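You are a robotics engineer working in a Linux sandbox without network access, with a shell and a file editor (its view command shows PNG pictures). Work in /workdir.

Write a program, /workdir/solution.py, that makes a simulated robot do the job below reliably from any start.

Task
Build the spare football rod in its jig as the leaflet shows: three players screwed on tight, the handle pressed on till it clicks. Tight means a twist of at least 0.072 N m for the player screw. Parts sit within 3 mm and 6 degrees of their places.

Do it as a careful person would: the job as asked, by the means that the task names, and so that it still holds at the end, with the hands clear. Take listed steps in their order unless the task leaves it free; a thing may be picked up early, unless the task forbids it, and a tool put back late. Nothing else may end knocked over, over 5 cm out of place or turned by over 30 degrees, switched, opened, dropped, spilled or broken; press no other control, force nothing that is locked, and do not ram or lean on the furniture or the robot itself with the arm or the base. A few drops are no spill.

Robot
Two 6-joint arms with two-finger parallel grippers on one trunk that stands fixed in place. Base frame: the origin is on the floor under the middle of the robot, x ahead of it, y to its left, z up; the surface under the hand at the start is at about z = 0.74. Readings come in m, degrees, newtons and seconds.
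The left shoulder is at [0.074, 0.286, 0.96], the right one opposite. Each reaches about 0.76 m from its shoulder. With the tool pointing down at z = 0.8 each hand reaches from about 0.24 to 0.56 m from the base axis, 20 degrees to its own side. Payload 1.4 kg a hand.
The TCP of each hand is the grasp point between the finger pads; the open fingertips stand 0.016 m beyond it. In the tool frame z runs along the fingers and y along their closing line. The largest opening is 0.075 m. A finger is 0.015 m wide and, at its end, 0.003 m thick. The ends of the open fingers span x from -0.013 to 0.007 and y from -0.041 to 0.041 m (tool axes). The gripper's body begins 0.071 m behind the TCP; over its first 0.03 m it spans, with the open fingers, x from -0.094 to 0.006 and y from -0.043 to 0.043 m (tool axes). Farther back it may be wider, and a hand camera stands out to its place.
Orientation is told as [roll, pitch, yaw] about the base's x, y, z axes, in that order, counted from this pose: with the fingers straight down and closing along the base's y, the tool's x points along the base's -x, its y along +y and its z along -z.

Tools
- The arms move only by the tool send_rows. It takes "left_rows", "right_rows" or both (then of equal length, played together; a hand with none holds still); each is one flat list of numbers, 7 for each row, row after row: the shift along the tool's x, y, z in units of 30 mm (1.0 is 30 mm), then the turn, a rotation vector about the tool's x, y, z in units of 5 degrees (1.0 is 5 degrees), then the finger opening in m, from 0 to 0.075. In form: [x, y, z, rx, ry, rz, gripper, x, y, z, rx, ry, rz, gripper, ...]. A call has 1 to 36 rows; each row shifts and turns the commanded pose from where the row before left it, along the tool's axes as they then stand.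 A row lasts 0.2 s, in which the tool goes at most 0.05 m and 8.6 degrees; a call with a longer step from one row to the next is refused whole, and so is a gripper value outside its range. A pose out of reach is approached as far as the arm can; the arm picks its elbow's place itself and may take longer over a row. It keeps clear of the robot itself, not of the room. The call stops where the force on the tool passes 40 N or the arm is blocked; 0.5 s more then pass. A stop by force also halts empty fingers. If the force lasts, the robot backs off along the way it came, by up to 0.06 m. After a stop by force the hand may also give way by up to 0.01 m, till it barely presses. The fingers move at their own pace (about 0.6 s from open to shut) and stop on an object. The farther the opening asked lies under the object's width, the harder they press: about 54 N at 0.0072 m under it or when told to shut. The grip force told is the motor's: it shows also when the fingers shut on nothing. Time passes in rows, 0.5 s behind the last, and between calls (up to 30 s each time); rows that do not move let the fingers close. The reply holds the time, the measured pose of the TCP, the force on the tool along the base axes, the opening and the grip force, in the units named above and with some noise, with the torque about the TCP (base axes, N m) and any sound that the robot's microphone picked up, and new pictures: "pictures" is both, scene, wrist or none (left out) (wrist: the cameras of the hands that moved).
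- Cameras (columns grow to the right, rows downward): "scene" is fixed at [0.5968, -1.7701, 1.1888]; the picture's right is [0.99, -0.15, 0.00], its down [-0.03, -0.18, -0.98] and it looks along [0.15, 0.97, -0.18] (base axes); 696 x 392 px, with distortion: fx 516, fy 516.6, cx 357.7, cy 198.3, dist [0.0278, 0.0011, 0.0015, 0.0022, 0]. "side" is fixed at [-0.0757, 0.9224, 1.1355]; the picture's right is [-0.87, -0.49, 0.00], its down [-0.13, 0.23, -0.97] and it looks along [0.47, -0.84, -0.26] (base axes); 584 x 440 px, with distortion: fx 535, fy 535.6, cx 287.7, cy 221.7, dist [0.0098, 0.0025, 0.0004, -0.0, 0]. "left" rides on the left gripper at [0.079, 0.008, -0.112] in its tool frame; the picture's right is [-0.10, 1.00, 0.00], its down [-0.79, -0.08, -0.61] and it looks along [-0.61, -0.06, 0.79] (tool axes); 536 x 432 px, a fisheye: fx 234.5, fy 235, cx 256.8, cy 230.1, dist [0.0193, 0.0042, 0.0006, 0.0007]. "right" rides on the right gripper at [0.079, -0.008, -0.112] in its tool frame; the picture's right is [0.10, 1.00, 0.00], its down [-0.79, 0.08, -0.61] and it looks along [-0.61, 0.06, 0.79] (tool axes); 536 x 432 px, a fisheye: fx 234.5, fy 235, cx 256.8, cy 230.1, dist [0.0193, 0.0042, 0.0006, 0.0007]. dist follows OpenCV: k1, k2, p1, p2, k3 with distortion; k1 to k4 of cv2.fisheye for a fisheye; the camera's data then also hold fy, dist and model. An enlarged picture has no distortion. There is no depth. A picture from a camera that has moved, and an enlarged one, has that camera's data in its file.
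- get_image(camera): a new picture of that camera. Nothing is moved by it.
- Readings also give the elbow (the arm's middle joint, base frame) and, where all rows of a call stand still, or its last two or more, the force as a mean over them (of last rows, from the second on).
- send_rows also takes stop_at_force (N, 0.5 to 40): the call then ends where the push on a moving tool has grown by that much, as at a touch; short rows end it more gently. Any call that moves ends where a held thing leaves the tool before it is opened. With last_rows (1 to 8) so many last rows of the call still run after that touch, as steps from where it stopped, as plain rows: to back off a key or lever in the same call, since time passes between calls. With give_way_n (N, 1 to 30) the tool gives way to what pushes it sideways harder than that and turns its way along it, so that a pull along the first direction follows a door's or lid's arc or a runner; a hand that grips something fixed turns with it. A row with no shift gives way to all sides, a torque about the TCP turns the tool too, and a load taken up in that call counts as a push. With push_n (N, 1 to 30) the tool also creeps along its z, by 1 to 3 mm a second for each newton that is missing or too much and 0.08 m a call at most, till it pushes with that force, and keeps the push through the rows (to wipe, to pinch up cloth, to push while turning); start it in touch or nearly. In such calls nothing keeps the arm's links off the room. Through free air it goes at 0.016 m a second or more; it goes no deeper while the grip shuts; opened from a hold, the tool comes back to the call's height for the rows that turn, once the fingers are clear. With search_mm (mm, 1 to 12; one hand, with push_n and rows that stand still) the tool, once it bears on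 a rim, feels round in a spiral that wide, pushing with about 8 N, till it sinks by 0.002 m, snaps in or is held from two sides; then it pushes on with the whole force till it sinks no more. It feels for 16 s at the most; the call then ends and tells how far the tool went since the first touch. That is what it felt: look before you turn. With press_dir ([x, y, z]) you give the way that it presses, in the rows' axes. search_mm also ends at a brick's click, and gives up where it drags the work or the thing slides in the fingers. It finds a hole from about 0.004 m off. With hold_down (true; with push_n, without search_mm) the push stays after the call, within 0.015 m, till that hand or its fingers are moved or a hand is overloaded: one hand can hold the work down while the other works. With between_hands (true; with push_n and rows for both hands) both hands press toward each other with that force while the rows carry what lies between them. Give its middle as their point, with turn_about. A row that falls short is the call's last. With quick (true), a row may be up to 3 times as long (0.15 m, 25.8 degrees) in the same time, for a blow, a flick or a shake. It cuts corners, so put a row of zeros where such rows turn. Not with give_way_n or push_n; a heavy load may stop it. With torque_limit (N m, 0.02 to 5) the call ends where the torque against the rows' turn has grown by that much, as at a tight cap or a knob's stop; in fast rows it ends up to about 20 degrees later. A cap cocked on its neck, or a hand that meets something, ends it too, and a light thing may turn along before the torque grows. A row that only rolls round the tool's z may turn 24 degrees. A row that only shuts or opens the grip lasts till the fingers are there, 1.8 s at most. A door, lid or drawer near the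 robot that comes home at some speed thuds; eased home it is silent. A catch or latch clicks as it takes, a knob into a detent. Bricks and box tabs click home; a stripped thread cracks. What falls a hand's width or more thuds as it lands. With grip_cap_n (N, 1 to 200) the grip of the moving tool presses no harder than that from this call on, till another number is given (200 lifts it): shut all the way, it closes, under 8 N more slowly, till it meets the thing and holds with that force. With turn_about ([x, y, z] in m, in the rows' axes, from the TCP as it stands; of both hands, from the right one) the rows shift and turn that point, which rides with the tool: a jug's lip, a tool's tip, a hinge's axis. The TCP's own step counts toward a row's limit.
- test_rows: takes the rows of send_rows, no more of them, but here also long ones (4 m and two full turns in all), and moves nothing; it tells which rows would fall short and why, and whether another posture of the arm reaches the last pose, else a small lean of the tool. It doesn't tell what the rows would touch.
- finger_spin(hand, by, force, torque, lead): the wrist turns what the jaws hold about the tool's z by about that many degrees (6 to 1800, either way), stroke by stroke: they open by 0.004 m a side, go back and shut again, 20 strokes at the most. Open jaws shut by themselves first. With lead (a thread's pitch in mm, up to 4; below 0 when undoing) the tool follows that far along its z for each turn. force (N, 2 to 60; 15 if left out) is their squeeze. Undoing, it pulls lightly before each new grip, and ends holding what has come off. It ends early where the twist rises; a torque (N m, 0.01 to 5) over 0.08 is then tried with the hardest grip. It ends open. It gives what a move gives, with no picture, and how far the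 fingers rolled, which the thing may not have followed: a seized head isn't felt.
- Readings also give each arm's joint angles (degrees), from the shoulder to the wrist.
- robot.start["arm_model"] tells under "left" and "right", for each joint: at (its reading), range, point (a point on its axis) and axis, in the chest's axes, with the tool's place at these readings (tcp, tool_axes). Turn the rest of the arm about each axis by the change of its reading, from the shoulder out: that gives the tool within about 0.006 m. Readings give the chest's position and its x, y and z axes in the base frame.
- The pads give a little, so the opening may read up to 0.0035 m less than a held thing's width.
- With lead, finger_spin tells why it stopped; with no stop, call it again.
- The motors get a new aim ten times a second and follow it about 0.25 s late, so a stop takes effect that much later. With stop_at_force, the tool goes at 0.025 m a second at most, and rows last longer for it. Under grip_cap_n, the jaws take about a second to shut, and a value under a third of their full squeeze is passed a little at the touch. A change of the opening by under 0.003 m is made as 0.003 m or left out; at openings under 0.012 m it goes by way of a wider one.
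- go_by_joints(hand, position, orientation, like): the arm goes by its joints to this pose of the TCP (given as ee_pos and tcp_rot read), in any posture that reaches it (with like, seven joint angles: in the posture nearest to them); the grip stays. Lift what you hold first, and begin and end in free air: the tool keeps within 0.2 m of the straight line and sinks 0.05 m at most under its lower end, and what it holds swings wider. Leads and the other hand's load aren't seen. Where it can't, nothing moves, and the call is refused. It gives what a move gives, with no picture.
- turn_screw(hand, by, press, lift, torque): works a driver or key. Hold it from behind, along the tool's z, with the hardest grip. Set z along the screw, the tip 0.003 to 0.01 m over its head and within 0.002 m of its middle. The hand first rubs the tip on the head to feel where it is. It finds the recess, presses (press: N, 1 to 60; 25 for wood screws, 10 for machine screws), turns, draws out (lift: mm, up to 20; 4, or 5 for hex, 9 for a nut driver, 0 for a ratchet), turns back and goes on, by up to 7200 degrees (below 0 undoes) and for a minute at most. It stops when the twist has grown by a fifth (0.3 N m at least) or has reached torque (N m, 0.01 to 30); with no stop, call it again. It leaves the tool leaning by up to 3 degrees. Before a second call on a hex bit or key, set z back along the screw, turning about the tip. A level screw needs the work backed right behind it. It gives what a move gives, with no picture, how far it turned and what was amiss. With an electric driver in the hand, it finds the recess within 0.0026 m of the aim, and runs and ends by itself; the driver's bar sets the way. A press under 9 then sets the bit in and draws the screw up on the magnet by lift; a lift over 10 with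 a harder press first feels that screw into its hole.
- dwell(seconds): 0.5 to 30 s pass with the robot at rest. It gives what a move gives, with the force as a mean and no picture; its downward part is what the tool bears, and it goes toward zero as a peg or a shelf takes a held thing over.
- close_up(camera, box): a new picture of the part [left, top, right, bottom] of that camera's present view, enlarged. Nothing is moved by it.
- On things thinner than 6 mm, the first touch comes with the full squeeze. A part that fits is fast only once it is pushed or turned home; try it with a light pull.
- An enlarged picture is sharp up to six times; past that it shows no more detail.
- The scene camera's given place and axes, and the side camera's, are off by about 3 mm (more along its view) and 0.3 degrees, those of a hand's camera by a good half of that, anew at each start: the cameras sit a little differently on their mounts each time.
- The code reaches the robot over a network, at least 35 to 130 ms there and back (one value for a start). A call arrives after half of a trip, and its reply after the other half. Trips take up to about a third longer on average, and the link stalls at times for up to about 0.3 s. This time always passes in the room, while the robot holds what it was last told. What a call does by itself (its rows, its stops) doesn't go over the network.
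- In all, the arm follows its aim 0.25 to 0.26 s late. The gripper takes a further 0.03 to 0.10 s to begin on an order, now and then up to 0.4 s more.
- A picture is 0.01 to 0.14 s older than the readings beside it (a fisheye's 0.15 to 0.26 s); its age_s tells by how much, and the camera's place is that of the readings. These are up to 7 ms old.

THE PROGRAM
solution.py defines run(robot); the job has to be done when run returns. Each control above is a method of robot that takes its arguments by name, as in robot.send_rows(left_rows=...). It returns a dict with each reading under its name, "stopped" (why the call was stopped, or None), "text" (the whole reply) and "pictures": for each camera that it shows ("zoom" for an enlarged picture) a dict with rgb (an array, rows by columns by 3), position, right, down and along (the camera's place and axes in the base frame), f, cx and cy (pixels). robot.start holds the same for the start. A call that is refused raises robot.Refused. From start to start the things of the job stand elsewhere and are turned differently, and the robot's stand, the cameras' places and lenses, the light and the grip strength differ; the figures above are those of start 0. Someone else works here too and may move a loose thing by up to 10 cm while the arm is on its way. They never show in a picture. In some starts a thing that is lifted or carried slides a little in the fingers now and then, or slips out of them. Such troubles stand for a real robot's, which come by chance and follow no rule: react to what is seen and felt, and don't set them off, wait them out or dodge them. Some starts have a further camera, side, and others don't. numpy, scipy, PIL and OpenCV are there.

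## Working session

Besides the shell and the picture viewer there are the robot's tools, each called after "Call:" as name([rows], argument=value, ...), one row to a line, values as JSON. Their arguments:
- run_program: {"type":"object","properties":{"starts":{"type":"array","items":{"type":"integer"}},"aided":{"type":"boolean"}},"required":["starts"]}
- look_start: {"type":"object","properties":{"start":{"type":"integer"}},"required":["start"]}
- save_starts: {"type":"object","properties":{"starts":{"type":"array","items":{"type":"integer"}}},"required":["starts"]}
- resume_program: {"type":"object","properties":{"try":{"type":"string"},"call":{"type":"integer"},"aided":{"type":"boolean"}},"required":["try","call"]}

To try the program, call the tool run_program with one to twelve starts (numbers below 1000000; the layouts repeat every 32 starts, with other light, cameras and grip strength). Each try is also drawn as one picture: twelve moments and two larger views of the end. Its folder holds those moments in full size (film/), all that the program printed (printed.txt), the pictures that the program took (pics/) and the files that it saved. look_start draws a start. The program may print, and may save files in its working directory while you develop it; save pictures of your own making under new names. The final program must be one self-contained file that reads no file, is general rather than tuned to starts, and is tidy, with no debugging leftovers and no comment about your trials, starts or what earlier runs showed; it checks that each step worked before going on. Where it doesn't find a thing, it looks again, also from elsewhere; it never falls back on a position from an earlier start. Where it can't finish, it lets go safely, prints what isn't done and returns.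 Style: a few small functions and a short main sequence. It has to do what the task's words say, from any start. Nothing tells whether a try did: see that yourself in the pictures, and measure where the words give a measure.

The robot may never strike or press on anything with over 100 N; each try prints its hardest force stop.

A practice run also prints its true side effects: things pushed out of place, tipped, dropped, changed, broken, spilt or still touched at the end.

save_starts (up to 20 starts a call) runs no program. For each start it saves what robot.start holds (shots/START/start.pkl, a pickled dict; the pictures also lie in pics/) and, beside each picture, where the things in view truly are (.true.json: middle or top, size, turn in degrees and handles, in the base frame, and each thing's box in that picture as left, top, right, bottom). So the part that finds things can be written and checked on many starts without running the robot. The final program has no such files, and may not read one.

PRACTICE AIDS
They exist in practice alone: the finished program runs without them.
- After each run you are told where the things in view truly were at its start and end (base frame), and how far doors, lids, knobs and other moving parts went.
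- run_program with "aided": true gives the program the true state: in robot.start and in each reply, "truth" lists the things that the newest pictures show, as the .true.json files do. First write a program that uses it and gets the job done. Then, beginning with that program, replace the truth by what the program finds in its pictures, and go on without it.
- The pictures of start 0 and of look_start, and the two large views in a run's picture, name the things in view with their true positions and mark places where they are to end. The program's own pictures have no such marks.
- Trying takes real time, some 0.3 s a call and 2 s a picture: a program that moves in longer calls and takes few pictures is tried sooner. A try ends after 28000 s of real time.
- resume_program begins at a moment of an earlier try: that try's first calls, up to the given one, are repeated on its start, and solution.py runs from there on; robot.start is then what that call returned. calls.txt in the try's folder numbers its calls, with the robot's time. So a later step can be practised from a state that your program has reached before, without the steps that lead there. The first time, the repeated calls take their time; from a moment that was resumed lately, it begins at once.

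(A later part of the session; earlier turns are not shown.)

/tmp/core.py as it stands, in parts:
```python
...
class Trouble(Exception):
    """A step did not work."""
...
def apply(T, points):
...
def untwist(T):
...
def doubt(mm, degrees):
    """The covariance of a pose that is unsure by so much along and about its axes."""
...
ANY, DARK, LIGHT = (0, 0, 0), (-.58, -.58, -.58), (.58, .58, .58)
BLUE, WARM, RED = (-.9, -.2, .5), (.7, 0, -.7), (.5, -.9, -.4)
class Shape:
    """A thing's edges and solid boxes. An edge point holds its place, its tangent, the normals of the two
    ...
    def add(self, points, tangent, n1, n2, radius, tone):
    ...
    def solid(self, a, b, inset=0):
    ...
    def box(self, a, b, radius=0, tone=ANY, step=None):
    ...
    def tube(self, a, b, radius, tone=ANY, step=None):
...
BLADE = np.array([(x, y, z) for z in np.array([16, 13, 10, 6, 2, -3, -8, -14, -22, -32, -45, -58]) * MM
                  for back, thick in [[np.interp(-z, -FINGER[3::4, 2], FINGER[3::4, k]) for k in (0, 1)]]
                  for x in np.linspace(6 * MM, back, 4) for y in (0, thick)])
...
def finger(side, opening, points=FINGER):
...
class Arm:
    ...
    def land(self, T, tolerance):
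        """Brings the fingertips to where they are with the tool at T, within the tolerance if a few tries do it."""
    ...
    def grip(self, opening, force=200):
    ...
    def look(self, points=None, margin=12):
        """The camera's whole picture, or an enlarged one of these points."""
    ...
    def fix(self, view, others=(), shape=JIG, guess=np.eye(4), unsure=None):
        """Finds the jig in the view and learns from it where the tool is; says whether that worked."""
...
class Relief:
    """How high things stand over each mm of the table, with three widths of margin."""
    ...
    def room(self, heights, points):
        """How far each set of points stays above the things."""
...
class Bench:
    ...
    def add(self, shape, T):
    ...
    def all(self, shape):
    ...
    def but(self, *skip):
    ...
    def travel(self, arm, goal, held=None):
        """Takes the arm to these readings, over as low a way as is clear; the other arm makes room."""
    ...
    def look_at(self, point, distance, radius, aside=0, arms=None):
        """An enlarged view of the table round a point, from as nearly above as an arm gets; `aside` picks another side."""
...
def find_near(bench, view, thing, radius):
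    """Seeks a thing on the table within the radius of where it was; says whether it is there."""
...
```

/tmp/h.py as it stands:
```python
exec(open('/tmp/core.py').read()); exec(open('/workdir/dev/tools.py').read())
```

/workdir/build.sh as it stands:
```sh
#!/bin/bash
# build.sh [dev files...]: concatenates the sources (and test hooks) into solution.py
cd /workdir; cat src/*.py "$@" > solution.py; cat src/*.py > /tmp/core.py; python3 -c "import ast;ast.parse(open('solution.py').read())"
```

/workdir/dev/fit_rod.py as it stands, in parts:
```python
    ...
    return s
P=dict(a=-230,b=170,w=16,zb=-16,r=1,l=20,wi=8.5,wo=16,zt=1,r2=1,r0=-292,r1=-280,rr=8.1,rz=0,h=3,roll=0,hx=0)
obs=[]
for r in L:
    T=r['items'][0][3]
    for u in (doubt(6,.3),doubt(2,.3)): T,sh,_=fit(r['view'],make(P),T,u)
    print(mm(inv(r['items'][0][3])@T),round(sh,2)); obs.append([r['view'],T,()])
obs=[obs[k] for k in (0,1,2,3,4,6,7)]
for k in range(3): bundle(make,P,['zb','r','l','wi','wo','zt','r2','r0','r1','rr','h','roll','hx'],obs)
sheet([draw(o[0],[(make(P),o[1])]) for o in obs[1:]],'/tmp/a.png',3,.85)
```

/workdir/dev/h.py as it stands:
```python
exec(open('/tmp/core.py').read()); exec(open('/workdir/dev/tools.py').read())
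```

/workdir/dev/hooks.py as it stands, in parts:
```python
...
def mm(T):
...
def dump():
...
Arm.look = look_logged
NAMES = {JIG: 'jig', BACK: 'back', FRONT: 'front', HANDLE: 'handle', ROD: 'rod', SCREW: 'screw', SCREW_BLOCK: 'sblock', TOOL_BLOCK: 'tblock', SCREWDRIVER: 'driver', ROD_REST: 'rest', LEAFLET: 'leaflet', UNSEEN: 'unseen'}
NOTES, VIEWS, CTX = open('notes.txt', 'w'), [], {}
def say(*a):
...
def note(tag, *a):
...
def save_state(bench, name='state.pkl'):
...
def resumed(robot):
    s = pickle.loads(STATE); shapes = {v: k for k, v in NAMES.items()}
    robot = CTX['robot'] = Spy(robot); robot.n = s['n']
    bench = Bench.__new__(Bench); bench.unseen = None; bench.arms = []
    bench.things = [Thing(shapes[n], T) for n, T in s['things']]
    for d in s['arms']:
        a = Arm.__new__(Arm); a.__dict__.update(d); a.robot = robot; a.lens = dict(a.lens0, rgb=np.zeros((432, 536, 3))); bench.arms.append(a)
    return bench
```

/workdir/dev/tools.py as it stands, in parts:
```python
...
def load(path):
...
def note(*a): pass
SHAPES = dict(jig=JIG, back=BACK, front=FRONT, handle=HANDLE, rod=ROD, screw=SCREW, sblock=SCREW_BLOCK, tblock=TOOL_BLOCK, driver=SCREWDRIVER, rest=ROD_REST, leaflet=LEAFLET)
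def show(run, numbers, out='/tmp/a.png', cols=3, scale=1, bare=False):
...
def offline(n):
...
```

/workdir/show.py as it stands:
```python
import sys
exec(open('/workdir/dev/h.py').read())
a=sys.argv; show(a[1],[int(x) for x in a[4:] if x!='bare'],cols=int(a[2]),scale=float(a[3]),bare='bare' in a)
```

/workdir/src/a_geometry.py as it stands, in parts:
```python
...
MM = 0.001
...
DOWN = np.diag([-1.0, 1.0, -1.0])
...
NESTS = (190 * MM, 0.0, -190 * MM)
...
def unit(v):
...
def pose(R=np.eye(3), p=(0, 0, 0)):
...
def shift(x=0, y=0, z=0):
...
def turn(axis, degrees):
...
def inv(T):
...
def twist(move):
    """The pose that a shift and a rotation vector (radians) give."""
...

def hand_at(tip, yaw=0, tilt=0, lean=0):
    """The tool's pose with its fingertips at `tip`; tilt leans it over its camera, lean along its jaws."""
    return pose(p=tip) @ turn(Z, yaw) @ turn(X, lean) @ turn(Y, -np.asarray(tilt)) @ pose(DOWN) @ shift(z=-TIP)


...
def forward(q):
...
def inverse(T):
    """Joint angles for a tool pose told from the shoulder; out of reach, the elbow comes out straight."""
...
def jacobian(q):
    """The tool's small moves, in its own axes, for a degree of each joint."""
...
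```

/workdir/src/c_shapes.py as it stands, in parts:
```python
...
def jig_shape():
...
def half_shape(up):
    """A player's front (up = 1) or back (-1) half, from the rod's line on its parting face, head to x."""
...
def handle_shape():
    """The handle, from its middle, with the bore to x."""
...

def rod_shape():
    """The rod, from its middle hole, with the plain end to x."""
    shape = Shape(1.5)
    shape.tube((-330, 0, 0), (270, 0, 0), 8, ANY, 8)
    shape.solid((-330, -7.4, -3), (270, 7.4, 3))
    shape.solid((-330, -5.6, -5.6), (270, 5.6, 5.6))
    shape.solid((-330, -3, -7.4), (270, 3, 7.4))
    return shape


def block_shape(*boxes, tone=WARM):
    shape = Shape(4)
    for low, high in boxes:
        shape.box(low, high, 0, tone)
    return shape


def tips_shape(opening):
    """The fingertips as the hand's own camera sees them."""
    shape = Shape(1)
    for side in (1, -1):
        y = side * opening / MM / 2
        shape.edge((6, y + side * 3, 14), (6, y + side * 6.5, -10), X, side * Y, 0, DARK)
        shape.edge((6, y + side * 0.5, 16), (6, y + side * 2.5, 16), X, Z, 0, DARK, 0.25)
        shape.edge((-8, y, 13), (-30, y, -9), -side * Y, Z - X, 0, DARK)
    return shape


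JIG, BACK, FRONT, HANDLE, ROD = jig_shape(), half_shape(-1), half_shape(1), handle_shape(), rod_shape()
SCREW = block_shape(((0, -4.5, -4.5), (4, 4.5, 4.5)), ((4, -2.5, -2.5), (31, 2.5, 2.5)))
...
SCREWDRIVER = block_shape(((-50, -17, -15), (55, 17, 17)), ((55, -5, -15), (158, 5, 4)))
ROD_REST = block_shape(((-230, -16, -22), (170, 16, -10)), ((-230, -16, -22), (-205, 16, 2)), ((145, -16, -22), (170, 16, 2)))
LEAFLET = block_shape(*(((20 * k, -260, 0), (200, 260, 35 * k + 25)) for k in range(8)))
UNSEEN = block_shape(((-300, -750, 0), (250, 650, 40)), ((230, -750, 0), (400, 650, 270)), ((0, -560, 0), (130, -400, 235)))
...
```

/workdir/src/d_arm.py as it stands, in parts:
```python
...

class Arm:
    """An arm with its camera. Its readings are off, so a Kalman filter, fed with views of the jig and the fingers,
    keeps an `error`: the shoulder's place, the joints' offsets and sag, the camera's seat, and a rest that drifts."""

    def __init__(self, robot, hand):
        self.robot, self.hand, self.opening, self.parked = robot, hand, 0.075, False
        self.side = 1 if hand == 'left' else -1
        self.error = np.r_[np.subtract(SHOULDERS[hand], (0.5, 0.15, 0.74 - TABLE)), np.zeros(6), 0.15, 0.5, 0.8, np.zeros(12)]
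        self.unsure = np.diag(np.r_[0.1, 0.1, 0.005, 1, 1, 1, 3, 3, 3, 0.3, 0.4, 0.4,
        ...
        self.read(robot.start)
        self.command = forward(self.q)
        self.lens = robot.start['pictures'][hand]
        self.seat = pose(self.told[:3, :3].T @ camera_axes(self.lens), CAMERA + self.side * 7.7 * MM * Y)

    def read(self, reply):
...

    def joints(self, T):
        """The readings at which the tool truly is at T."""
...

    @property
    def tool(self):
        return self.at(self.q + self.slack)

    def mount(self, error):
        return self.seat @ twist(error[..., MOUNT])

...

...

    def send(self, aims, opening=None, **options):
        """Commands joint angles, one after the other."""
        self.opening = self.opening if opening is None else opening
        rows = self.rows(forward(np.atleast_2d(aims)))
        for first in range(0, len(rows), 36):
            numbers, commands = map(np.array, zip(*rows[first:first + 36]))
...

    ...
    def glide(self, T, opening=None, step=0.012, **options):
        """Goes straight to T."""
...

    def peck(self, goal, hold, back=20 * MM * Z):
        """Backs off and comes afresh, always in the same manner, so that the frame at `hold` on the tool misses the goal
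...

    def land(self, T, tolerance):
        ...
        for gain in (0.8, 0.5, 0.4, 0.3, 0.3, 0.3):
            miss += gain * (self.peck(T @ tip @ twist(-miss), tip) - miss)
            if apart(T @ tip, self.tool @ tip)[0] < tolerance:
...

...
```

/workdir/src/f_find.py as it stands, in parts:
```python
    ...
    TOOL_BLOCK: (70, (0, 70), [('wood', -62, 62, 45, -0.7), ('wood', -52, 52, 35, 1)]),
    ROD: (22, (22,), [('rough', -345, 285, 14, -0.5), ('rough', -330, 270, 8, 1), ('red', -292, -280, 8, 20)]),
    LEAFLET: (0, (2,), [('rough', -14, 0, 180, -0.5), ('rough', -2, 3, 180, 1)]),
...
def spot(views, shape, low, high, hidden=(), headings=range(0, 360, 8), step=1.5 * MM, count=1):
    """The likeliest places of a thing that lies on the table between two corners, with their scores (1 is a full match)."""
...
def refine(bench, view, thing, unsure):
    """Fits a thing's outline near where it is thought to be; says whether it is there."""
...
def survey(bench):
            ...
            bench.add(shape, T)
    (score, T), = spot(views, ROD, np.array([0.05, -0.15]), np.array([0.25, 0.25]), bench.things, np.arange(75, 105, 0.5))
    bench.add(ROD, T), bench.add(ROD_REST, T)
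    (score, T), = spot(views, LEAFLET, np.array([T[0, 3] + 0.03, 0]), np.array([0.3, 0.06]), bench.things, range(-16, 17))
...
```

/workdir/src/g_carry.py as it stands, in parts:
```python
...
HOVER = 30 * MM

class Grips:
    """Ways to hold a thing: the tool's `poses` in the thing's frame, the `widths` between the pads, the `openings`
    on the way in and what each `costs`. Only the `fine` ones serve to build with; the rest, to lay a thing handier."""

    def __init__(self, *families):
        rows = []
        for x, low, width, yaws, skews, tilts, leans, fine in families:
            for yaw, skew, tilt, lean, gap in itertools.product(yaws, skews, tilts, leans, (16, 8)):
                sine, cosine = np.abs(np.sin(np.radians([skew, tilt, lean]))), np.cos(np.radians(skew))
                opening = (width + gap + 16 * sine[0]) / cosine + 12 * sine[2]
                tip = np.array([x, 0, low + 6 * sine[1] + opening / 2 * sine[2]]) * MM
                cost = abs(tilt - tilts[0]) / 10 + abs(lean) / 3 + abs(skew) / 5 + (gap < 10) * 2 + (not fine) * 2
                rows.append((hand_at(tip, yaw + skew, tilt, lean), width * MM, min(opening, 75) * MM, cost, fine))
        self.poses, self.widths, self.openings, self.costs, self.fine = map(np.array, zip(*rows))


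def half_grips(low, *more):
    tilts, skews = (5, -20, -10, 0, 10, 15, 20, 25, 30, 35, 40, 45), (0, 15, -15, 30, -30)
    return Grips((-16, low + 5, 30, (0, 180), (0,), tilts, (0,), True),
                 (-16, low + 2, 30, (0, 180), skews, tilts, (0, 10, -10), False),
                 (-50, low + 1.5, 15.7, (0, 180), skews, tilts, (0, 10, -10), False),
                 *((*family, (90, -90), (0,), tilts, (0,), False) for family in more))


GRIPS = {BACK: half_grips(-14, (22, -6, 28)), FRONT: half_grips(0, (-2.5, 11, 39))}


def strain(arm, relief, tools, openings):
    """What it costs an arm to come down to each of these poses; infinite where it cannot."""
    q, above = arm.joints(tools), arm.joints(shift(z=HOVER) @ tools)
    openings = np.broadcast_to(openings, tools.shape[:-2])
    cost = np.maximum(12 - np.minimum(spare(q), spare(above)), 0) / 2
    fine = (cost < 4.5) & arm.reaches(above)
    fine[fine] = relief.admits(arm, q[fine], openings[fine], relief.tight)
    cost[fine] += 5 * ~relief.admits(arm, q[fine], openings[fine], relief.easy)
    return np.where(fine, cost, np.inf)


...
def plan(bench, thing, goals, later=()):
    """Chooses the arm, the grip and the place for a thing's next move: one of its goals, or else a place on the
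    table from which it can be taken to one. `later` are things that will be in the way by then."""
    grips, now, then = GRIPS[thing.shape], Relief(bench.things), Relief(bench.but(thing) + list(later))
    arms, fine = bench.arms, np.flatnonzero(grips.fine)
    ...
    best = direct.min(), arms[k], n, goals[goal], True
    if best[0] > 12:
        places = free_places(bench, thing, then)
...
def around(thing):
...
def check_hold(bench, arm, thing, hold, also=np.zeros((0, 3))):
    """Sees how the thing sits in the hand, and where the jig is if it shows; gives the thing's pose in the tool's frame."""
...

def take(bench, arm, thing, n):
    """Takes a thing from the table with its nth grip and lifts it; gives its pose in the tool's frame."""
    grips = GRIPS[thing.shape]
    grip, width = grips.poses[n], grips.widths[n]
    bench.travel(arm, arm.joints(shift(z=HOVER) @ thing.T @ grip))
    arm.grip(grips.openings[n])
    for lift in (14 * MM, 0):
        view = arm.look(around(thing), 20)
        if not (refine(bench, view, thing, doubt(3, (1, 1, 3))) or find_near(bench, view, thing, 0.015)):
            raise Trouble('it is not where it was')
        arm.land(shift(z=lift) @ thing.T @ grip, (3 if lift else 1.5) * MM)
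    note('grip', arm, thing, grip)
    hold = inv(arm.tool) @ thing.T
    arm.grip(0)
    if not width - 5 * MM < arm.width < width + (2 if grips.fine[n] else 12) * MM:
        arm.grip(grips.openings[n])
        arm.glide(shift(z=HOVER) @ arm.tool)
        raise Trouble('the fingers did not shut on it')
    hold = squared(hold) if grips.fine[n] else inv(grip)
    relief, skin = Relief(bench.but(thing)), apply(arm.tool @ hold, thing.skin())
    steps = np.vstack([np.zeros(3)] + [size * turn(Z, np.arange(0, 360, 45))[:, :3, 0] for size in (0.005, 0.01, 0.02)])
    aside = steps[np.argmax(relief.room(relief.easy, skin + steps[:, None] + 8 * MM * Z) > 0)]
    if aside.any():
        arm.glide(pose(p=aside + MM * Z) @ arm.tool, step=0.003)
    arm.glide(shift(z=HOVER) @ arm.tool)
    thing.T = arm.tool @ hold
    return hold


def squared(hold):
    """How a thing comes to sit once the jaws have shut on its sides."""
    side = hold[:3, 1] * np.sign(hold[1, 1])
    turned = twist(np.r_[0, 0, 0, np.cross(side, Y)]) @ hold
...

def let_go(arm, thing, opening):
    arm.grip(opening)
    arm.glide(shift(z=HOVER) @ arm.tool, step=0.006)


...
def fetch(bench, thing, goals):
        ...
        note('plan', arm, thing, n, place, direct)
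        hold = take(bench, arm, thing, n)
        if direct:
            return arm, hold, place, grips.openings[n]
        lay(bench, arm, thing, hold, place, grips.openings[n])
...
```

View /tmp/a.png

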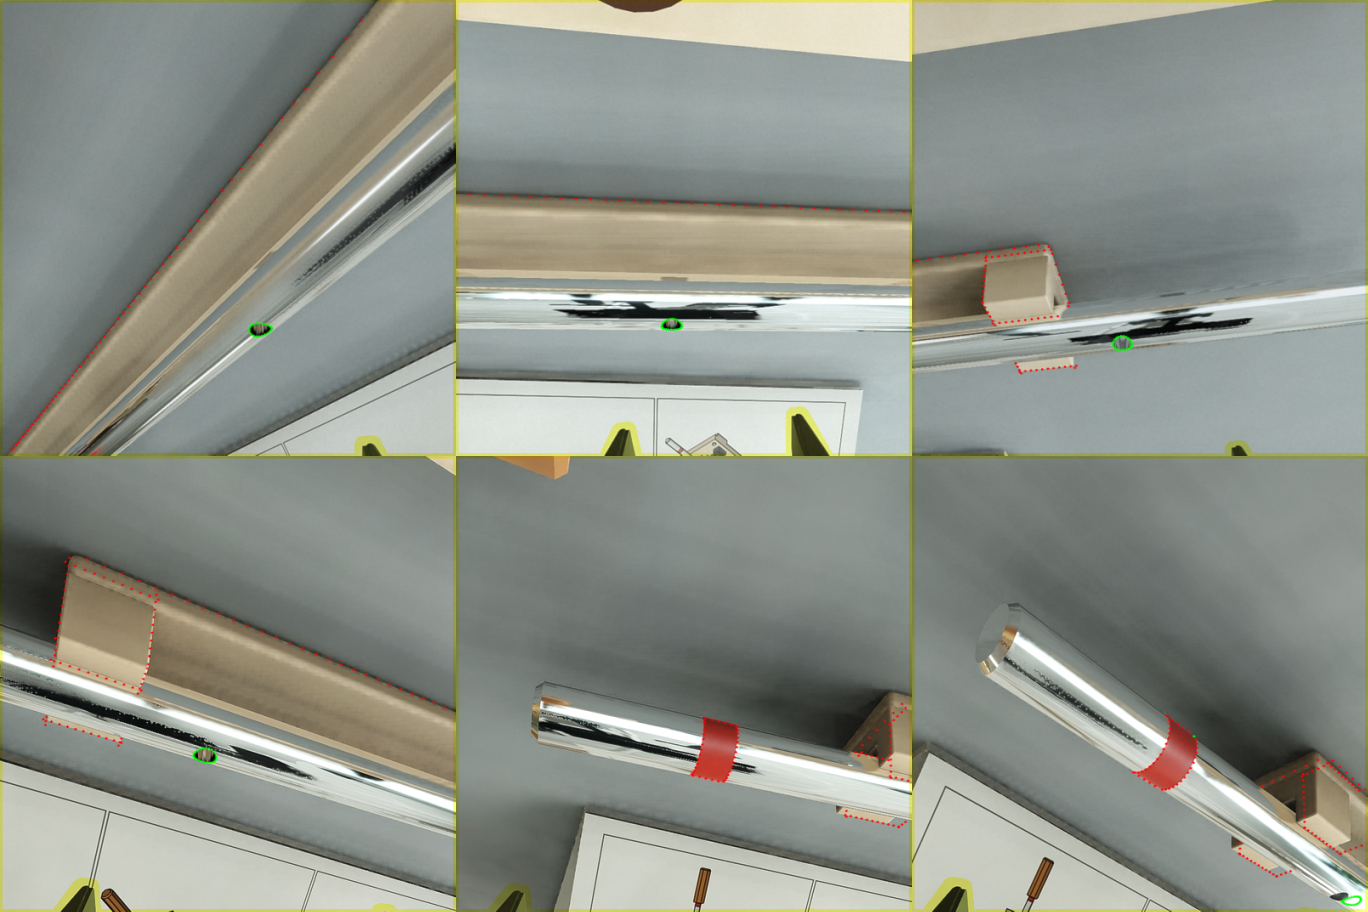

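```bash
cd /workdir; sed -i "s/zb=-16,r=1,l=20,wi=8.5,wo=16,zt=1,r2=1,r0=-292,r1=-280/zb=-17.5,r=1.3,l=20,wi=8.3,wo=16,zt=.8,r2=.5,r0=-282,r1=-272/; s/'r2','r0'/'r0'/; s/    T=r\['items'\]\[0\]\[3\]/    T=r['items'][0][3]@shift(-.008,-.01,-.005)/; s/(doubt(6,.3),doubt(2,.3))/(doubt(3,.3),doubt(2,.3))/" dev/fit_rod.py; python3 dev/fit_rod.py; head -1 runs/019_start10/notes.txt
```

```text
[-8.  -8.4 -5.2 -0.1 -0.2 -0.2] 0.98
[-10.4  -8.8  -3.7  -0.1   0.   -0. ] 1.0
[ -7.1 -10.2  -4.3  -0.   -0.3  -0.2] 0.98
[ -7.9 -11.9  -3.6   0.    0.2  -0.1] 0.61
[-9.4 -9.  -6.2 -0.2  0.2 -0.6] 0.74
[-5.8 -8.8 -3.  -0.1 -0.1  0.1] 1.0
[-14.7  -8.5  -5.1  -0.1  -0.2  -0.4] 0.64
[-8.2 -5.4  1.2 -0.2 -1.5  0.6] 0.63
rms 0.28 {'zb': -17.84, 'r': 3.04, 'l': 19.78, 'wi': 6.81, 'wo': 15.62, 'zt': 0.91, 'r0': -283.07, 'r1': -273.28, 'rr': 7.87, 'h': 2.98, 'roll': -0.54, 'hx': -0.55}
rms 0.32 {'zb': -20.69, 'r': 2.9, 'l': 19.68, 'wi': 7.11, 'wo': 15.73, 'zt': 0.95, 'r0': -283.72, 'r1': -273.92, 'rr': 7.86, 'h': 2.99, 'roll': -0.75, 'hx': -0.43}
rms 0.26 {'zb': -21.0, 'r': 2.14, 'l': 19.84, 'wi': 7.05, 'wo': 15.91, 'zt': 0.78, 'r0': -284.36, 'r1': -274.45, 'rr': 7.94, 'h': 3.01, 'roll': -1.04, 'hx': -0.14}
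[239] (120.5 18.0 -22.0 | 0.0 0.0 91.0)
```

```bash
cd /workdir; cat > /tmp/ed.py <<'E'
def sub(path, old, new):
    s=open(path).read(); assert s.count(old)==1,(path,old,s.count(old)); open(path,'w').write(s.replace(old,new))
def between_(path, a, b, new):
    s=open(path).read(); i=s.index(a); j=s.index(b,i); open(path,'w').write(s[:i]+new+s[j:])
E
python3 - <<'E'
exec(open('/tmp/ed.py').read())
between_('src/c_shapes.py','def rod_shape','def block_shape','''def rod_shape():
    """The rod, from its middle hole, with the plain end to x. It mirrors the room: only its holes and its ring show well."""
    shape = Shape(1.5)
    shape.solid((-330, -7.4, -3), (270, 7.4, 3))
    shape.solid((-330, -5.6, -5.6), (270, 5.6, 5.6))
    shape.solid((-330, -3, -7.4), (270, 3, 7.4))
    shape.tube((-284.6, 0, 0), (-274.7, 0, 0), 8, RED)
    out = turn(X, np.arange(0, 360, 12.0))[:, :3, 1]
    for x, away in ((-284.6, -X), (-274.7, X)):
        shape.add(x * X + 8 * out, np.cross(X, out), out, unit(out + 0.01 * away), 0, RED)
    away = turn(Z, np.arange(0, 360, 15.0))[:, :3, 0]
    out = away * Y * 3 / 8 + np.sqrt(1 - (away[:, 1:2] * 3 / 8) ** 2) * Z
    for x in np.array(NESTS) / MM:
        shape.add(8 * out + (x + 3 * away) * X, unit(np.cross(out, away)), out, unit(out + 0.01 * away), 0, ANY)
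    return shape


def rest_shape():
    """The rest, in the frame of the rod that lies in it."""
    shape = Shape(2)
    shape.box((-230, -16, -22), (170, 16, -18), 1.5, WARM, 4)
    for x, side in itertools.product((-230, 150), (1, -1)):
        shape.box((x, side * 8, -18), (x + 20, side * 16, 0.9), 0.5, WARM)
    return shape


''')
between_('src/c_shapes.py','ROD_REST = ','LEAFLET = ','')
sub('src/c_shapes.py','JIG, BACK, FRONT, HANDLE, ROD = jig_shape(), half_shape(-1), half_shape(1), handle_shape(), rod_shape()','JIG, BACK, FRONT, HANDLE, ROD, ROD_REST = jig_shape(), half_shape(-1), half_shape(1), handle_shape(), rod_shape(), rest_shape()')
sub('src/f_find.py',"('red', -292, -280, 8, 20)","('red', -285, -275, 8, 20)")
sub('src/a_geometry.py','def hand_at','''def upward(T):
    """The steepest way along the jaws' faces."""
    return unit(Z - T[..., 2:3, 1] * T[..., :3, 1])


def hand_at''')
# arm: load
sub('src/d_arm.py','SHAKE = ','STIFFNESS = np.array([80, 80, 80, 10, 10, 10])\nSHAKE = ')
sub('src/d_arm.py','        self.command = forward(self.q)\n        self.lens','        self.command, self.aim, self.load = forward(self.q), self.q, np.zeros((2, 3))\n        self.lens')
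sub('src/d_arm.py','''        rows = self.rows(forward(np.atleast_2d(aims)))
''','''        aims = np.atleast_2d(aims)
        loads = np.linspace(self.load, self.load if load is None else load, len(aims) + 1)[1:]
        rows = self.rows(forward(aims + [yielding(*both) for both in zip(aims, loads)]))
        self.aim, self.load = aims[-1], loads[-1]
''')
sub('src/d_arm.py','''    def send(self, aims, opening=None, **options):
        """Commands joint angles, one after the other."""''','''    def send(self, aims, opening=None, load=None, **options):
        """Commands joint angles, one after the other, ahead by as much as the joints yield to the load, which changes evenly."""''')
sub('src/d_arm.py','''    @property
    def aim(self):
        return inverse(self.command)

''','')
sub('src/d_arm.py','''        self.command = forward(self.q)
        self.read(self.robot.go''','''        self.command, self.aim, self.load = forward(self.q), self.q, np.zeros((2, 3))
        self.read(self.robot.go''')
sub('src/d_arm.py','class Arm:','''def yielding(q, load):
    """How far the joints yield when the tool exerts a load: a force, and the point on the tool where it acts."""
    force = load[0] @ forward(q)[:3, :3]
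    return np.degrees(np.degrees(np.r_[force, np.cross(load[1], force)] @ jacobian(q)) / STIFFNESS)


class Arm:''')
sub('src/d_arm.py','self.peck(T @ tip @ twist(-miss), tip)','self.peck(T @ tip @ twist(-miss), tip, 20 * MM * upward(T))')
sub('src/d_arm.py','def peck(self, goal, hold, back=20 * MM * Z):','def peck(self, goal, hold, back):')
between_('src/g_carry.py','class Grips','def strain','''class Grips:
    """Ways to hold a thing: the tool's `poses` in the thing's frame, the `widths` between the pads, the `openings`
    on the way in and what each `costs`. Only the `fine` ones serve to build with; the rest, to lay a thing handier."""

    def __init__(self, *families):
        self.poses, self.widths, self.openings, self.costs, self.fine = map(np.array, zip(*itertools.chain(*families)))


def flat_grips(x, low, width, yaws, skews, tilts, leans, fine):
    """Grips across a thing at x that keep the fingertips over the height `low`."""
    for yaw, skew, tilt, lean, gap in itertools.product(yaws, skews, tilts, leans, (16, 8)):
        sine, cosine = np.abs(np.sin(np.radians([skew, tilt, lean]))), np.cos(np.radians(skew))
        opening = (width + gap + 16 * sine[0]) / cosine + 12 * sine[2]
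        tip = np.array([x, 0, low + 6 * sine[1] + opening / 2 * sine[2]]) * MM
        cost = abs(tilt - tilts[0]) / 10 + abs(lean) / 3 + abs(skew) / 5 + (gap < 10) * 2 + (not fine) * 2
        yield hand_at(tip, yaw + skew, tilt, lean), width * MM, min(opening, 75) * MM, cost, fine


def half_grips(low, *more):
    tilts, skews = (5, -20, -10, 0, 10, 15, 20, 25, 30, 35, 40, 45), (0, 15, -15, 30, -30)
    return Grips(flat_grips(-17, low + 5, 30, (0, 180), (0,), tilts, (0,), True),
                 flat_grips(-16, low + 2, 30, (0, 180), skews, tilts, (0, 10, -10), False),
                 flat_grips(-50, low + 1.5, 15.7, (0, 180), skews, tilts, (0, 10, -10), False),
                 *(flat_grips(*family, (90, -90), (0,), tilts, (0,), False) for family in more))


def rod_grips():
    for tilt, lean, depth in itertools.product((0, -10, 10, 20), range(-50, 51, 5), (8, 6.5, 5)):
        yield hand_at(-32 * MM * X, 180, tilt, lean) @ shift(z=depth * MM), 16 * MM, 24 * MM, abs(lean) / 15 + abs(tilt) / 10 - depth / 2 + 4, True


GRIPS = {BACK: half_grips(-14, (22, -6, 28)), FRONT: half_grips(0, (-2.5, 11, 39)), ROD: Grips(rod_grips())}


''')
sub('src/g_carry.py','arm.joints(shift(z=HOVER) @ tools)','arm.joints(pose(p=HOVER * upward(tools)) @ tools)')
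sub('src/g_carry.py','''    arm.glide(shift(z=HOVER) @ arm.tool, step=0.006)''','''    arm.glide(pose(p=HOVER * upward(arm.tool)) @ arm.tool, step=0.006)''')
sub('src/g_carry.py','    if best[0] > 12:','    if best[0] > 12 and thing.shape is not ROD:')
sub('dev/hooks.py',"a.robot = robot;","a.robot = robot; a.__dict__.setdefault('aim', inverse(a.command)); a.__dict__.setdefault('load', np.zeros((2, 3)));")
E
cat > /tmp/t.py <<'E'
exec(open('/workdir/dev/h.py').read())
for n in (3,5,7,9,10,11):
    b=offline(n)
    for t in b.things[1:]: t.T=shift(z=.005)@t.T
    for t,y in zip(b.all(BACK),NESTS): t.T=shift(y=y)
    rod,=b.all(ROD); rod.T=shift(x=.008)@rod.T; b.all(ROD_REST)[0].T=rod.T
    try:
        arm,k,place,d=plan(b,rod,(shift(y=-.004)@turn(Z,90))[None]); g=GRIPS[ROD].poses[k]
        print(n,arm.hand,mm(rod.T),mm(g@inv(pose(DOWN))),arm.joints(rod.T@g).round(),arm.joints(place@g).round())
    except Trouble as e: print(n,e)
E
./build.sh; python3 /tmp/t.py
```

```text
3 left [142.   13.5 -22.    0.    0.   92. ] [-32.    2.7   7.5   0.   31.3 177.3] [-31.  71.  43.  47.  10.  61.] [-42.  43.  93.  28.  13.  51.]
5 left [139.  54. -22.   0.   0.  95.] [-32.    2.1   7.7   0.   23.5 178.5] [-10.  69.  46.  47.   4.  76.] [-21.  37. 101.  24.   6.  70.]
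7 left [116.5  85.5 -22.    0.    0.   90. ] [-32.    2.1   7.7   0.   23.5 178.5] [-11.  68.  49.  51.   3.  82.] [-25.  45.  87.  36.   7.  68.]
9 left [107.5  28.5 -22.    0.    0.   91. ] [-29.3   1.9   7.3  30.5  22.8 173.3] [-27.  72.  41.  43.  -9.  62.] [-37.  48.  81.  25.  -6.  54.]
10 no grip was found for it
11 no grip was found for it
```

```bash
cd /workdir; python3 - <<'E'
exec(open('/tmp/ed.py').read())
sub('src/g_carry.py','''    def __init__(self, *families):
        self.poses, self.widths, self.openings, self.costs, self.fine = map(np.array, zip(*itertools.chain(*families)))
''','''    def __init__(self, shape, *families):
        low, high = np.swapaxes(shape.solids, 0, 1) + [[[-MM]], [[MM]]]
        rows = [row for row in itertools.chain(*families)
                for points in [apply(row[0], np.vstack([finger(side, row[2], BLADE) for side in (1, -1)]))[:, None]]
                if not ((points > low) & (points < high)).all(-1).any()]
        self.poses, self.widths, self.openings, self.costs, self.fine = map(np.array, zip(*rows))
''')
sub('src/g_carry.py','def half_grips(low, *more):','def half_grips(shape, low, *more):')
sub('src/g_carry.py','return Grips(flat_grips(-17','return Grips(shape, flat_grips(-17')
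sub('src/g_carry.py','GRIPS = {BACK: half_grips(-14, (22, -6, 28)), FRONT: half_grips(0, (-2.5, 11, 39)), ROD: Grips(rod_grips())}','GRIPS = {BACK: half_grips(BACK, -14, (22, -6, 28)), FRONT: half_grips(FRONT, 0, (-2.5, 11, 39)), ROD: Grips(ROD, rod_grips())}')
sub('src/g_carry.py','GRIPS[thing.shape], Relief(bench.things),','GRIPS[thing.shape], Relief(bench.but(thing)),')
E
./build.sh; time python3 /tmp/t.py
```

```text
3 left [142.   13.5 -22.    0.    0.   92. ] [-32.    2.7   7.5   0.   31.3 177.3] [-31.  71.  43.  47.  10.  61.] [-42.  43.  93.  28.  13.  51.]
5 left [139.  54. -22.   0.   0.  95.] [-32.    2.1   7.7   0.   23.5 178.5] [-10.  69.  46.  47.   4.  76.] [-21.  37. 101.  24.   6.  70.]
7 left [116.5  85.5 -22.    0.    0.   90. ] [-32.    2.1   7.7   0.   23.5 178.5] [-11.  68.  49.  51.   3.  82.] [-25.  45.  87.  36.   7.  68.]
9 left [107.5  28.5 -22.    0.    0.   91. ] [-32.    4.    6.9   0.   46.6 173.9] [-35.  72.  46.  35.  19.  58.] [-46.  53.  77.  25.  22.  49.]
10 left [133.   16.5 -22.    0.    0.   90.5] [-30.1   6.2   8.9  14.7  53.  168.2] [-26.  72.  47.  21.   7.  69.] [-36.  45.  95.   2.  13.  61.]
11 left [148.   45.  -22.    0.    0.   89.5] [-32.    7.1   8.4   0.   61.6 169.1] [-25.  76.  43.  21.  15.  70.] [-39.  49.  90.   5.  23.  57.]
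real	0m1.589s
user	0m1.505s
sys	0m0.126s
```

```bash
cd /workdir; python3 - <<'E'
exec(open('/tmp/ed.py').read())
sub('src/c_shapes.py','''def rest_shape():
    """The rest, in the frame of the rod that lies in it."""
    shape = Shape(2)
''','''def rest_shape(shape):
    """Adds the rod's rest to a shape, in the frame of the rod that lies in it."""
''')
sub('src/c_shapes.py','JIG, BACK, FRONT, HANDLE, ROD, ROD_REST = jig_shape(), half_shape(-1), half_shape(1), handle_shape(), rod_shape(), rest_shape()','JIG, BACK, FRONT, HANDLE = jig_shape(), half_shape(-1), half_shape(1), handle_shape()\nROD, ROD_REST, RESTING_ROD = rod_shape(), rest_shape(Shape()), rest_shape(rod_shape())')
sub('src/f_find.py','    ROD: (22','    RESTING_ROD: (22')
sub('src/f_find.py','spot(views, ROD,','spot(views, RESTING_ROD,')
sub('src/f_find.py','bench.add(ROD, T), bench.add(ROD_REST, T)','bench.add(RESTING_ROD, T)')
sub('src/g_carry.py','ROD: Grips(ROD, rod_grips())','RESTING_ROD: Grips(RESTING_ROD, rod_grips())')
sub('src/g_carry.py','is not ROD:','is not RESTING_ROD:')
sub('dev/hooks.py',"ROD: 'rod',","ROD: 'rod', RESTING_ROD: 'rrod',")
sub('dev/tools.py',"rod=ROD,","rod=ROD, rrod=RESTING_ROD,")
E
cat > dev/e14.py <<'E'

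def run(robot):
    bench = resumed(robot); robot = CTX['robot']
    try:
        rod, = bench.all(ROD); bench.things.remove(bench.all(ROD_REST)[0]); rod.shape = RESTING_ROD; rod.T = rod.T @ shift(-.007, -.004)
        goal = shift(y=-4 * MM) @ turn(Z, 90)
        arm, n, place, direct = plan(bench, rod, goal[None]); note('plan', arm, rod, n, place, direct)
        grips = GRIPS[rod.shape]; grip = grips.poses[n]
        up = upward(rod.T @ grip)
        bench.travel(arm, arm.joints(pose(p=HOVER * up) @ rod.T @ grip)); arm.grip(.04)
        for lift, u in ((18, doubt((5, 8, 1), (.3, .2, 1))), (0, doubt((2, 2, 1), (.3, .2, .5)))):
            view = arm.look(around(rod)); arm.fix(view, bench.but(bench.things[0]))
            refine(bench, view, rod, u)
            if not lift: arm.grip(grips.openings[n])
            arm.land(pose(p=lift * MM * up) @ rod.T @ grip, 1.5 * MM); note('grip', arm, rod, grip)
        refine(bench, arm.look(around(rod)), rod, u); note('grip', arm, rod, grip)
        hold = squared(inv(arm.tool) @ rod.T); q0 = arm.q
        arm.grip(0); say('width', arm.width, arm.q - q0, arm.reply['left_force'])
        rod.shape = ROD; bench.add(ROD_REST, rod.T)
        T0 = arm.tool; com = apply(hold, -.03 * X)
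        arm.send([arm.aim] * 3, load=np.array([4 * Z, com]))
        for z in (.02, .04, .055):
            arm.glide(shift(z=z) @ T0, step=.005); arm.send([arm.aim] * 3)
            say('z', z, 'off', mm(inv(shift(z=z) @ T0 @ hold) @ arm.tool @ hold), 'aim-q', arm.aim - arm.q, 'yield', yielding(arm.q, arm.load), arm.reply['left_force'], arm.reply['left_torque'])
        rod.T = arm.tool @ hold
        view = arm.look(around(rod)); refine(bench, view, rod, doubt((2, .5, 1), (1, 2, .5))); arm.fix(view, bench.but(bench.things[0]))
        save_state(bench); pickle.dump(hold, open('hold.pkl', 'wb'))
    finally:
        dump()
E
./build.sh dev/hooks.py dev/state.py dev/e14.py
```

```text
(no output)
```

Call:
resume_program(try="018_start10", call=239, aided=true)

```text
start 10: the program ran to its end; ended at 423 s after 30 calls; force stops 0; side effects: rod tube is still touched; picture: runs/020_start10/film.png
truly, at the start (base frame, m): drilled steel rod middle [0.674, 0.071, 0.762], turned 91.0 degrees; player back half middle [0.467, 0.413, 0.749], turned -75.0 degrees; player front half middle [0.383, -0.037, 0.747], turned -143.0 degrees; player back half middle [0.417, 0.281, 0.749], turned 17.0 degrees; player front half middle [0.405, -0.215, 0.747], turned -6.0 degrees; player back half middle [0.406, 0.089, 0.749], turned -151.0 degrees; player front half middle [0.468, -0.379, 0.747], turned 116.0 degrees; player screw middle [0.617, -0.13, 0.743], turned -178.0 degrees; player screw middle [0.488, -0.316, 0.743], turned -121.0 degrees; player screw middle [0.35, -0.177, 0.743], turned 140.0 degrees; rod handle middle [0.601, -0.274, 0.756], turned -93.0 degrees; screw block middle [0.485, -0.24, 0.75], turned -90.0 degrees; electric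 cross screwdriver middle [0.6, -0.391, 0.899], turned 0.0 degrees; way bar (green end pushed in: it drives in; red: o middle [0.6, -0.396, 0.848], slid to 0.005 (shut -0.005, open 0.005); electric cross screwdriver shaft middle [0.6, -0.39, 0.795], turned to -0.0 degrees (shut 0.0, open 360.0); tool block middle [0.6, -0.39, 0.775], turned 0.0 degrees
truly, at the end (base frame, m): drilled steel rod middle [0.675, 0.071, 0.814], turned -64.0 degrees; player back half middle [0.525, 0.28, 0.779], turned -90.0 degrees; player front half middle [0.383, -0.037, 0.747], turned -143.0 degrees; player back half middle [0.525, 0.09, 0.779], turned -90.0 degrees; player front half middle [0.405, -0.215, 0.747], turned -6.0 degrees; player back half middle [0.525, -0.1, 0.779], turned -90.0 degrees; player front half middle [0.468, -0.379, 0.747], turned 116.0 degrees; player screw middle [0.617, -0.13, 0.743], turned -178.0 degrees; player screw middle [0.488, -0.316, 0.743], turned -121.0 degrees; player screw middle [0.35, -0.177, 0.743], turned 140.0 degrees; rod handle middle [0.601, -0.274, 0.756], turned -93.0 degrees; rod rest middle [0.675, 0.072, 0.751], turned -90.0 degrees; spare rod leaflet middle [0.858, -0.007, 0.873], turned -94.0 degrees; screw block middle [0.485, -0.24, 0.75], turned -90.0 degrees; cross screwdriver middle [0.645, 0.474, 0.755], turned 20.0 degrees; electric cross screwdriver middle [0.6, -0.391, 0.899], turned 0.0 degrees
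truly, parts that move: way bar (green end pushed in: it drives in; red: o slides from -5 (shut) to 5 (open) mm: 5 at the start, 5 to 5 on the way, 5 at the end; electric cross screwdriver shaft turns from 0 (shut) to 360 (open) degrees: -0 at the start, -0 to -0 on the way, -0 at the end
```

```bash
cd /workdir; cat runs/020_start10/notes.txt; python3 show.py 020_start10 2 1 0 1 2 3
```

```text
[239] PLAN left rrod (124.6 11.1 -22.0 | 0.0 0.0 91.0) grip (-30.1 6.2 8.9 | 35.4 -8.2 174.2) 0.024 to (0.0 -4.0 0.0 | 0.0 0.0 90.0) True
[245] v0 fix jig 0.97 (-1.0 -1.1 -2.2 | -0.1 0.3 0.2) moved [-1.  -1.1 -2.2 -0.1  0.3  0.2]
[245] v0 refine rrod 0.71 (127.7 10.8 -23.5 | -0.1 -0.1 90.6) moved [-0.3 -3.1 -1.5 -0.1 -0.1 -0.4]
[250] grip off [ -4.   -0.  -18.4   0.    0.1   0.2] q [-28.  66.  56.  18.   8.  67.]
[251] v1 fix jig 0.96 (0.0 -0.5 -1.4 | -0.1 0.1 -0.1) moved [ 0.  -0.5 -1.4 -0.1  0.1 -0.1]
[251] v1 refine rrod 0.72 (127.8 10.8 -23.7 | -0.2 -0.0 90.6) moved [-0.  -0.1 -0.2 -0.1  0.1 -0. ]
[257] grip off [ 0.1 -0.4  1.1  0.1 -0.2  0. ] q [-27.  71.  50.  19.   7.  68.]
[258] v2 refine rrod 0.53 (128.0 11.7 -24.9 | -0.2 -0.3 90.6) moved [ 0.9 -0.1 -1.2  0.  -0.2 -0. ]
[258] grip off [-1.   0.3  0.2  0.1 -0.4 -0.2] q [-27.  71.  50.  19.   7.  68.]
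[259] width 0.0156 [-0.02  0.21 -0.55  0.34  0.01 -0.01] [-6.1, 2.9, 1.8]
[264] z 0.02 off [-1.9 -6.5 -0.6 -1.5  0.6  0.4] aim-q [-0.33 -0.82 -0.44  2.08 -0.43 -0.52] yield [ 0.   -1.83 -1.12 -3.39  1.12  0.7 ] [4.6, -1.6, -4.6] [0.02, -0.03, -0.03]
[266] z 0.04 off [-0.6 -0.8 -2.1 -0.5  0.3  0.1] aim-q [-0.23 -0.81 -0.89  1.4  -0.29 -0.36] yield [-0.   -1.82 -1.12 -3.3   1.13  0.68] [-1.2, -0.4, -3.6] [-0.03, -0.06, 0.01]
[268] z 0.055 off [-0.1 -2.3 -1.4 -0.9  0.1  0.2] aim-q [-0.15 -0.63 -1.19  1.84  0.23 -0.26] yield [-0.   -1.82 -1.13 -3.33  1.14  0.69] [1.8, -1.6, -5.8] [-0.01, -0.01, -0.02]
[269] v3 refine rod 0.81 (129.3 9.6 31.8 | -34.5 -0.3 91.2) moved [-1.7  1.1  0.4 -0.7 -0.4  0.1]
[269] v3 fix jig 0.84 (0.7 0.7 1.5 | 0.2 0.2 -0.2) moved [ 0.7  0.7  1.5  0.2  0.2 -0.2]
```

View /tmp/a.png

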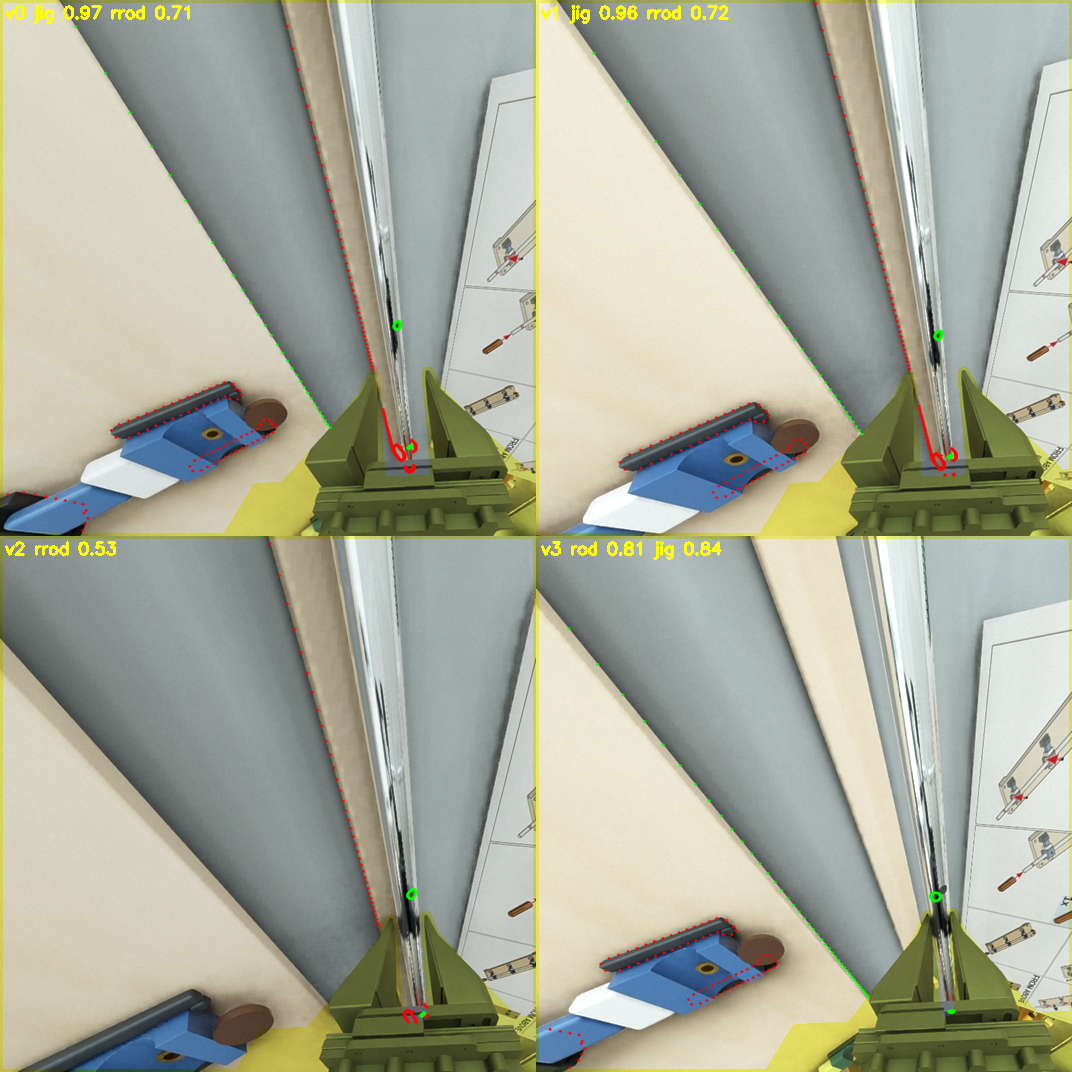

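```bash
cd /workdir; python3 - <<'E'
exec(open('/tmp/ed.py').read())
sub('src/d_arm.py','[80, 80, 80, 10, 10, 10]','[80, 80, 70, 20, 10, 10]')
sub('src/g_carry.py','hand_at(-32 * MM * X','hand_at(-36 * MM * X')
between_('src/g_carry.py','def take(','def let_go','''def take(bench, arm, thing, n):
    """Shuts the hand on a thing that lies there, with its nth grip; gives the thing's pose in the tool's frame."""
    grips = GRIPS[thing.shape]
    grip, width, up = grips.poses[n], grips.widths[n], upward(thing.T @ grips.poses[n])
    bench.travel(arm, arm.joints(pose(p=HOVER * up) @ thing.T @ grip))
    arm.grip(grips.openings[n])
    for lift in (16 * MM, 0):
        view = arm.look(around(thing), 20)
        if not (refine(bench, view, thing, doubt((3, 3, 1.5), (1, 1, 3))) or find_near(bench, view, thing, 0.015)):
            raise Trouble('it is not where it was')
        arm.land(pose(p=lift * up) @ thing.T @ grip, (3 if lift else 1.5) * MM)
    note('grip', arm, thing, grip)
    off = untwist(inv(thing.T @ grip) @ arm.tool) * (1, 0, 1, 0, 1, 0)
    arm.grip(0)
    if not width - 5 * MM < arm.width < width + (2 if grips.fine[n] else 12) * MM:
        let_go(arm, grips.openings[n])
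        raise Trouble('the fingers did not shut on it')
    return inv(grip @ twist(off))


def lift(bench, arm, thing, hold):
    """Lifts a thing off the table, drawing it out first if something stands over it."""
    relief, skin = Relief(bench.but(thing)), apply(arm.tool @ hold, thing.skin())
    steps = np.vstack([np.zeros(3)] + [size * turn(Z, np.arange(0, 360, 45))[:, :3, 0] for size in (0.005, 0.01, 0.02)])
    aside = steps[np.argmax(relief.room(relief.easy, skin + steps[:, None] + 8 * MM * Z) > 0)]
    if aside.any():
        arm.glide(pose(p=aside + MM * Z) @ arm.tool, step=0.003)
    arm.glide(shift(z=HOVER) @ arm.tool)
    thing.T = arm.tool @ hold


''')
sub('src/g_carry.py','def let_go(arm, thing, opening):','def let_go(arm, opening):')
sub('src/g_carry.py','    let_go(arm, thing, opening)','    let_go(arm, opening)')
sub('src/g_carry.py','''        hold = take(bench, arm, thing, n)
''','''        hold = take(bench, arm, thing, n)
        lift(bench, arm, thing, hold)
''')
E
cat >> src/h_build.py <<'E'


def lay_rod(bench, rod):
    """Lays the rod in the grooves, a little short of the stop, and slides it home."""
    goal = shift(y=-4 * MM) @ turn(Z, 90)
    arm, view = bench.look_at(apply(rod.T, -0.23 * X), 0.22, 0.1)
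    arm.fix(view, bench.but(bench.things[0]))
    if not refine(bench, view, rod, doubt((5, 7, 1), (0.2, 0.2, 1))):
        raise Trouble('the rod is not in its rest')
    arm, n, *_ = plan(bench, rod, goal[None])
    hold = take(bench, arm, rod, n)
    rod.shape, middle = ROD, apply(hold, -30 * MM * X)
    bench.add(ROD_REST, rod.T)
    arm.send([arm.aim] * 3, load=np.array([4.2 * Z, middle]))
    for place in (shift(z=0.06) @ rod.T, shift(z=0.038) @ goal):
        arm.glide(place @ inv(hold), step=0.008)
    miss = np.zeros(6)
    for n, height in enumerate((16, 12, 12, -1)):
        hold = check_hold(bench, arm, rod, hold)
        note('seen', mm(inv(goal) @ rod.T))
        miss += 0.8 / (1 + n / 2) * (arm.peck(goal @ twist(-miss) @ shift(z=height * MM), hold, 20 * MM * Z) - miss)
        note('peck', n, mm(inv(goal) @ arm.tool @ hold), 'miss', (miss * 1000)[:3].round(1))
    for force, y in (((0, 0, -2), 0), ((0, 4, -1), 3), ((0, 10, -1), 6), ((0, 2, -1), 4.5)):
        arm.send([arm.joints(shift(y=y * MM) @ goal @ inv(hold))] * 5, load=np.array([force, middle]))
        note('push', force, mm(inv(goal) @ arm.tool @ hold), arm.reply[arm.hand + '_force'], arm.aim - arm.q)
        hold = check_hold(bench, arm, rod, hold)
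        note('seen', mm(inv(goal) @ rod.T))
    arm.send([arm.aim] * 3, 24 * MM, load=np.zeros((2, 3)))
    let_go(arm, 24 * MM)
    rod.T = turn(Z, 90)
E
cat > dev/e15.py <<'E'

def run(robot):
    bench = resumed(robot); robot = CTX['robot']
    try:
        rod, = bench.all(ROD); bench.things.remove(bench.all(ROD_REST)[0]); rod.shape = RESTING_ROD
        lay_rod(bench, rod)
        for y in NESTS + (.265,):
            for aside in (0, 70):
                arm, v = bench.look_at(np.array([0, y, 0]), .16, .04, aside)
                arm.fix(v, bench.but(bench.things[0])); note('refine', v, rod, rod.T, 1)
        save_state(bench)
    finally:
        dump()
E
./build.sh dev/hooks.py dev/state.py dev/e15.py
```

```text
(no output)
```

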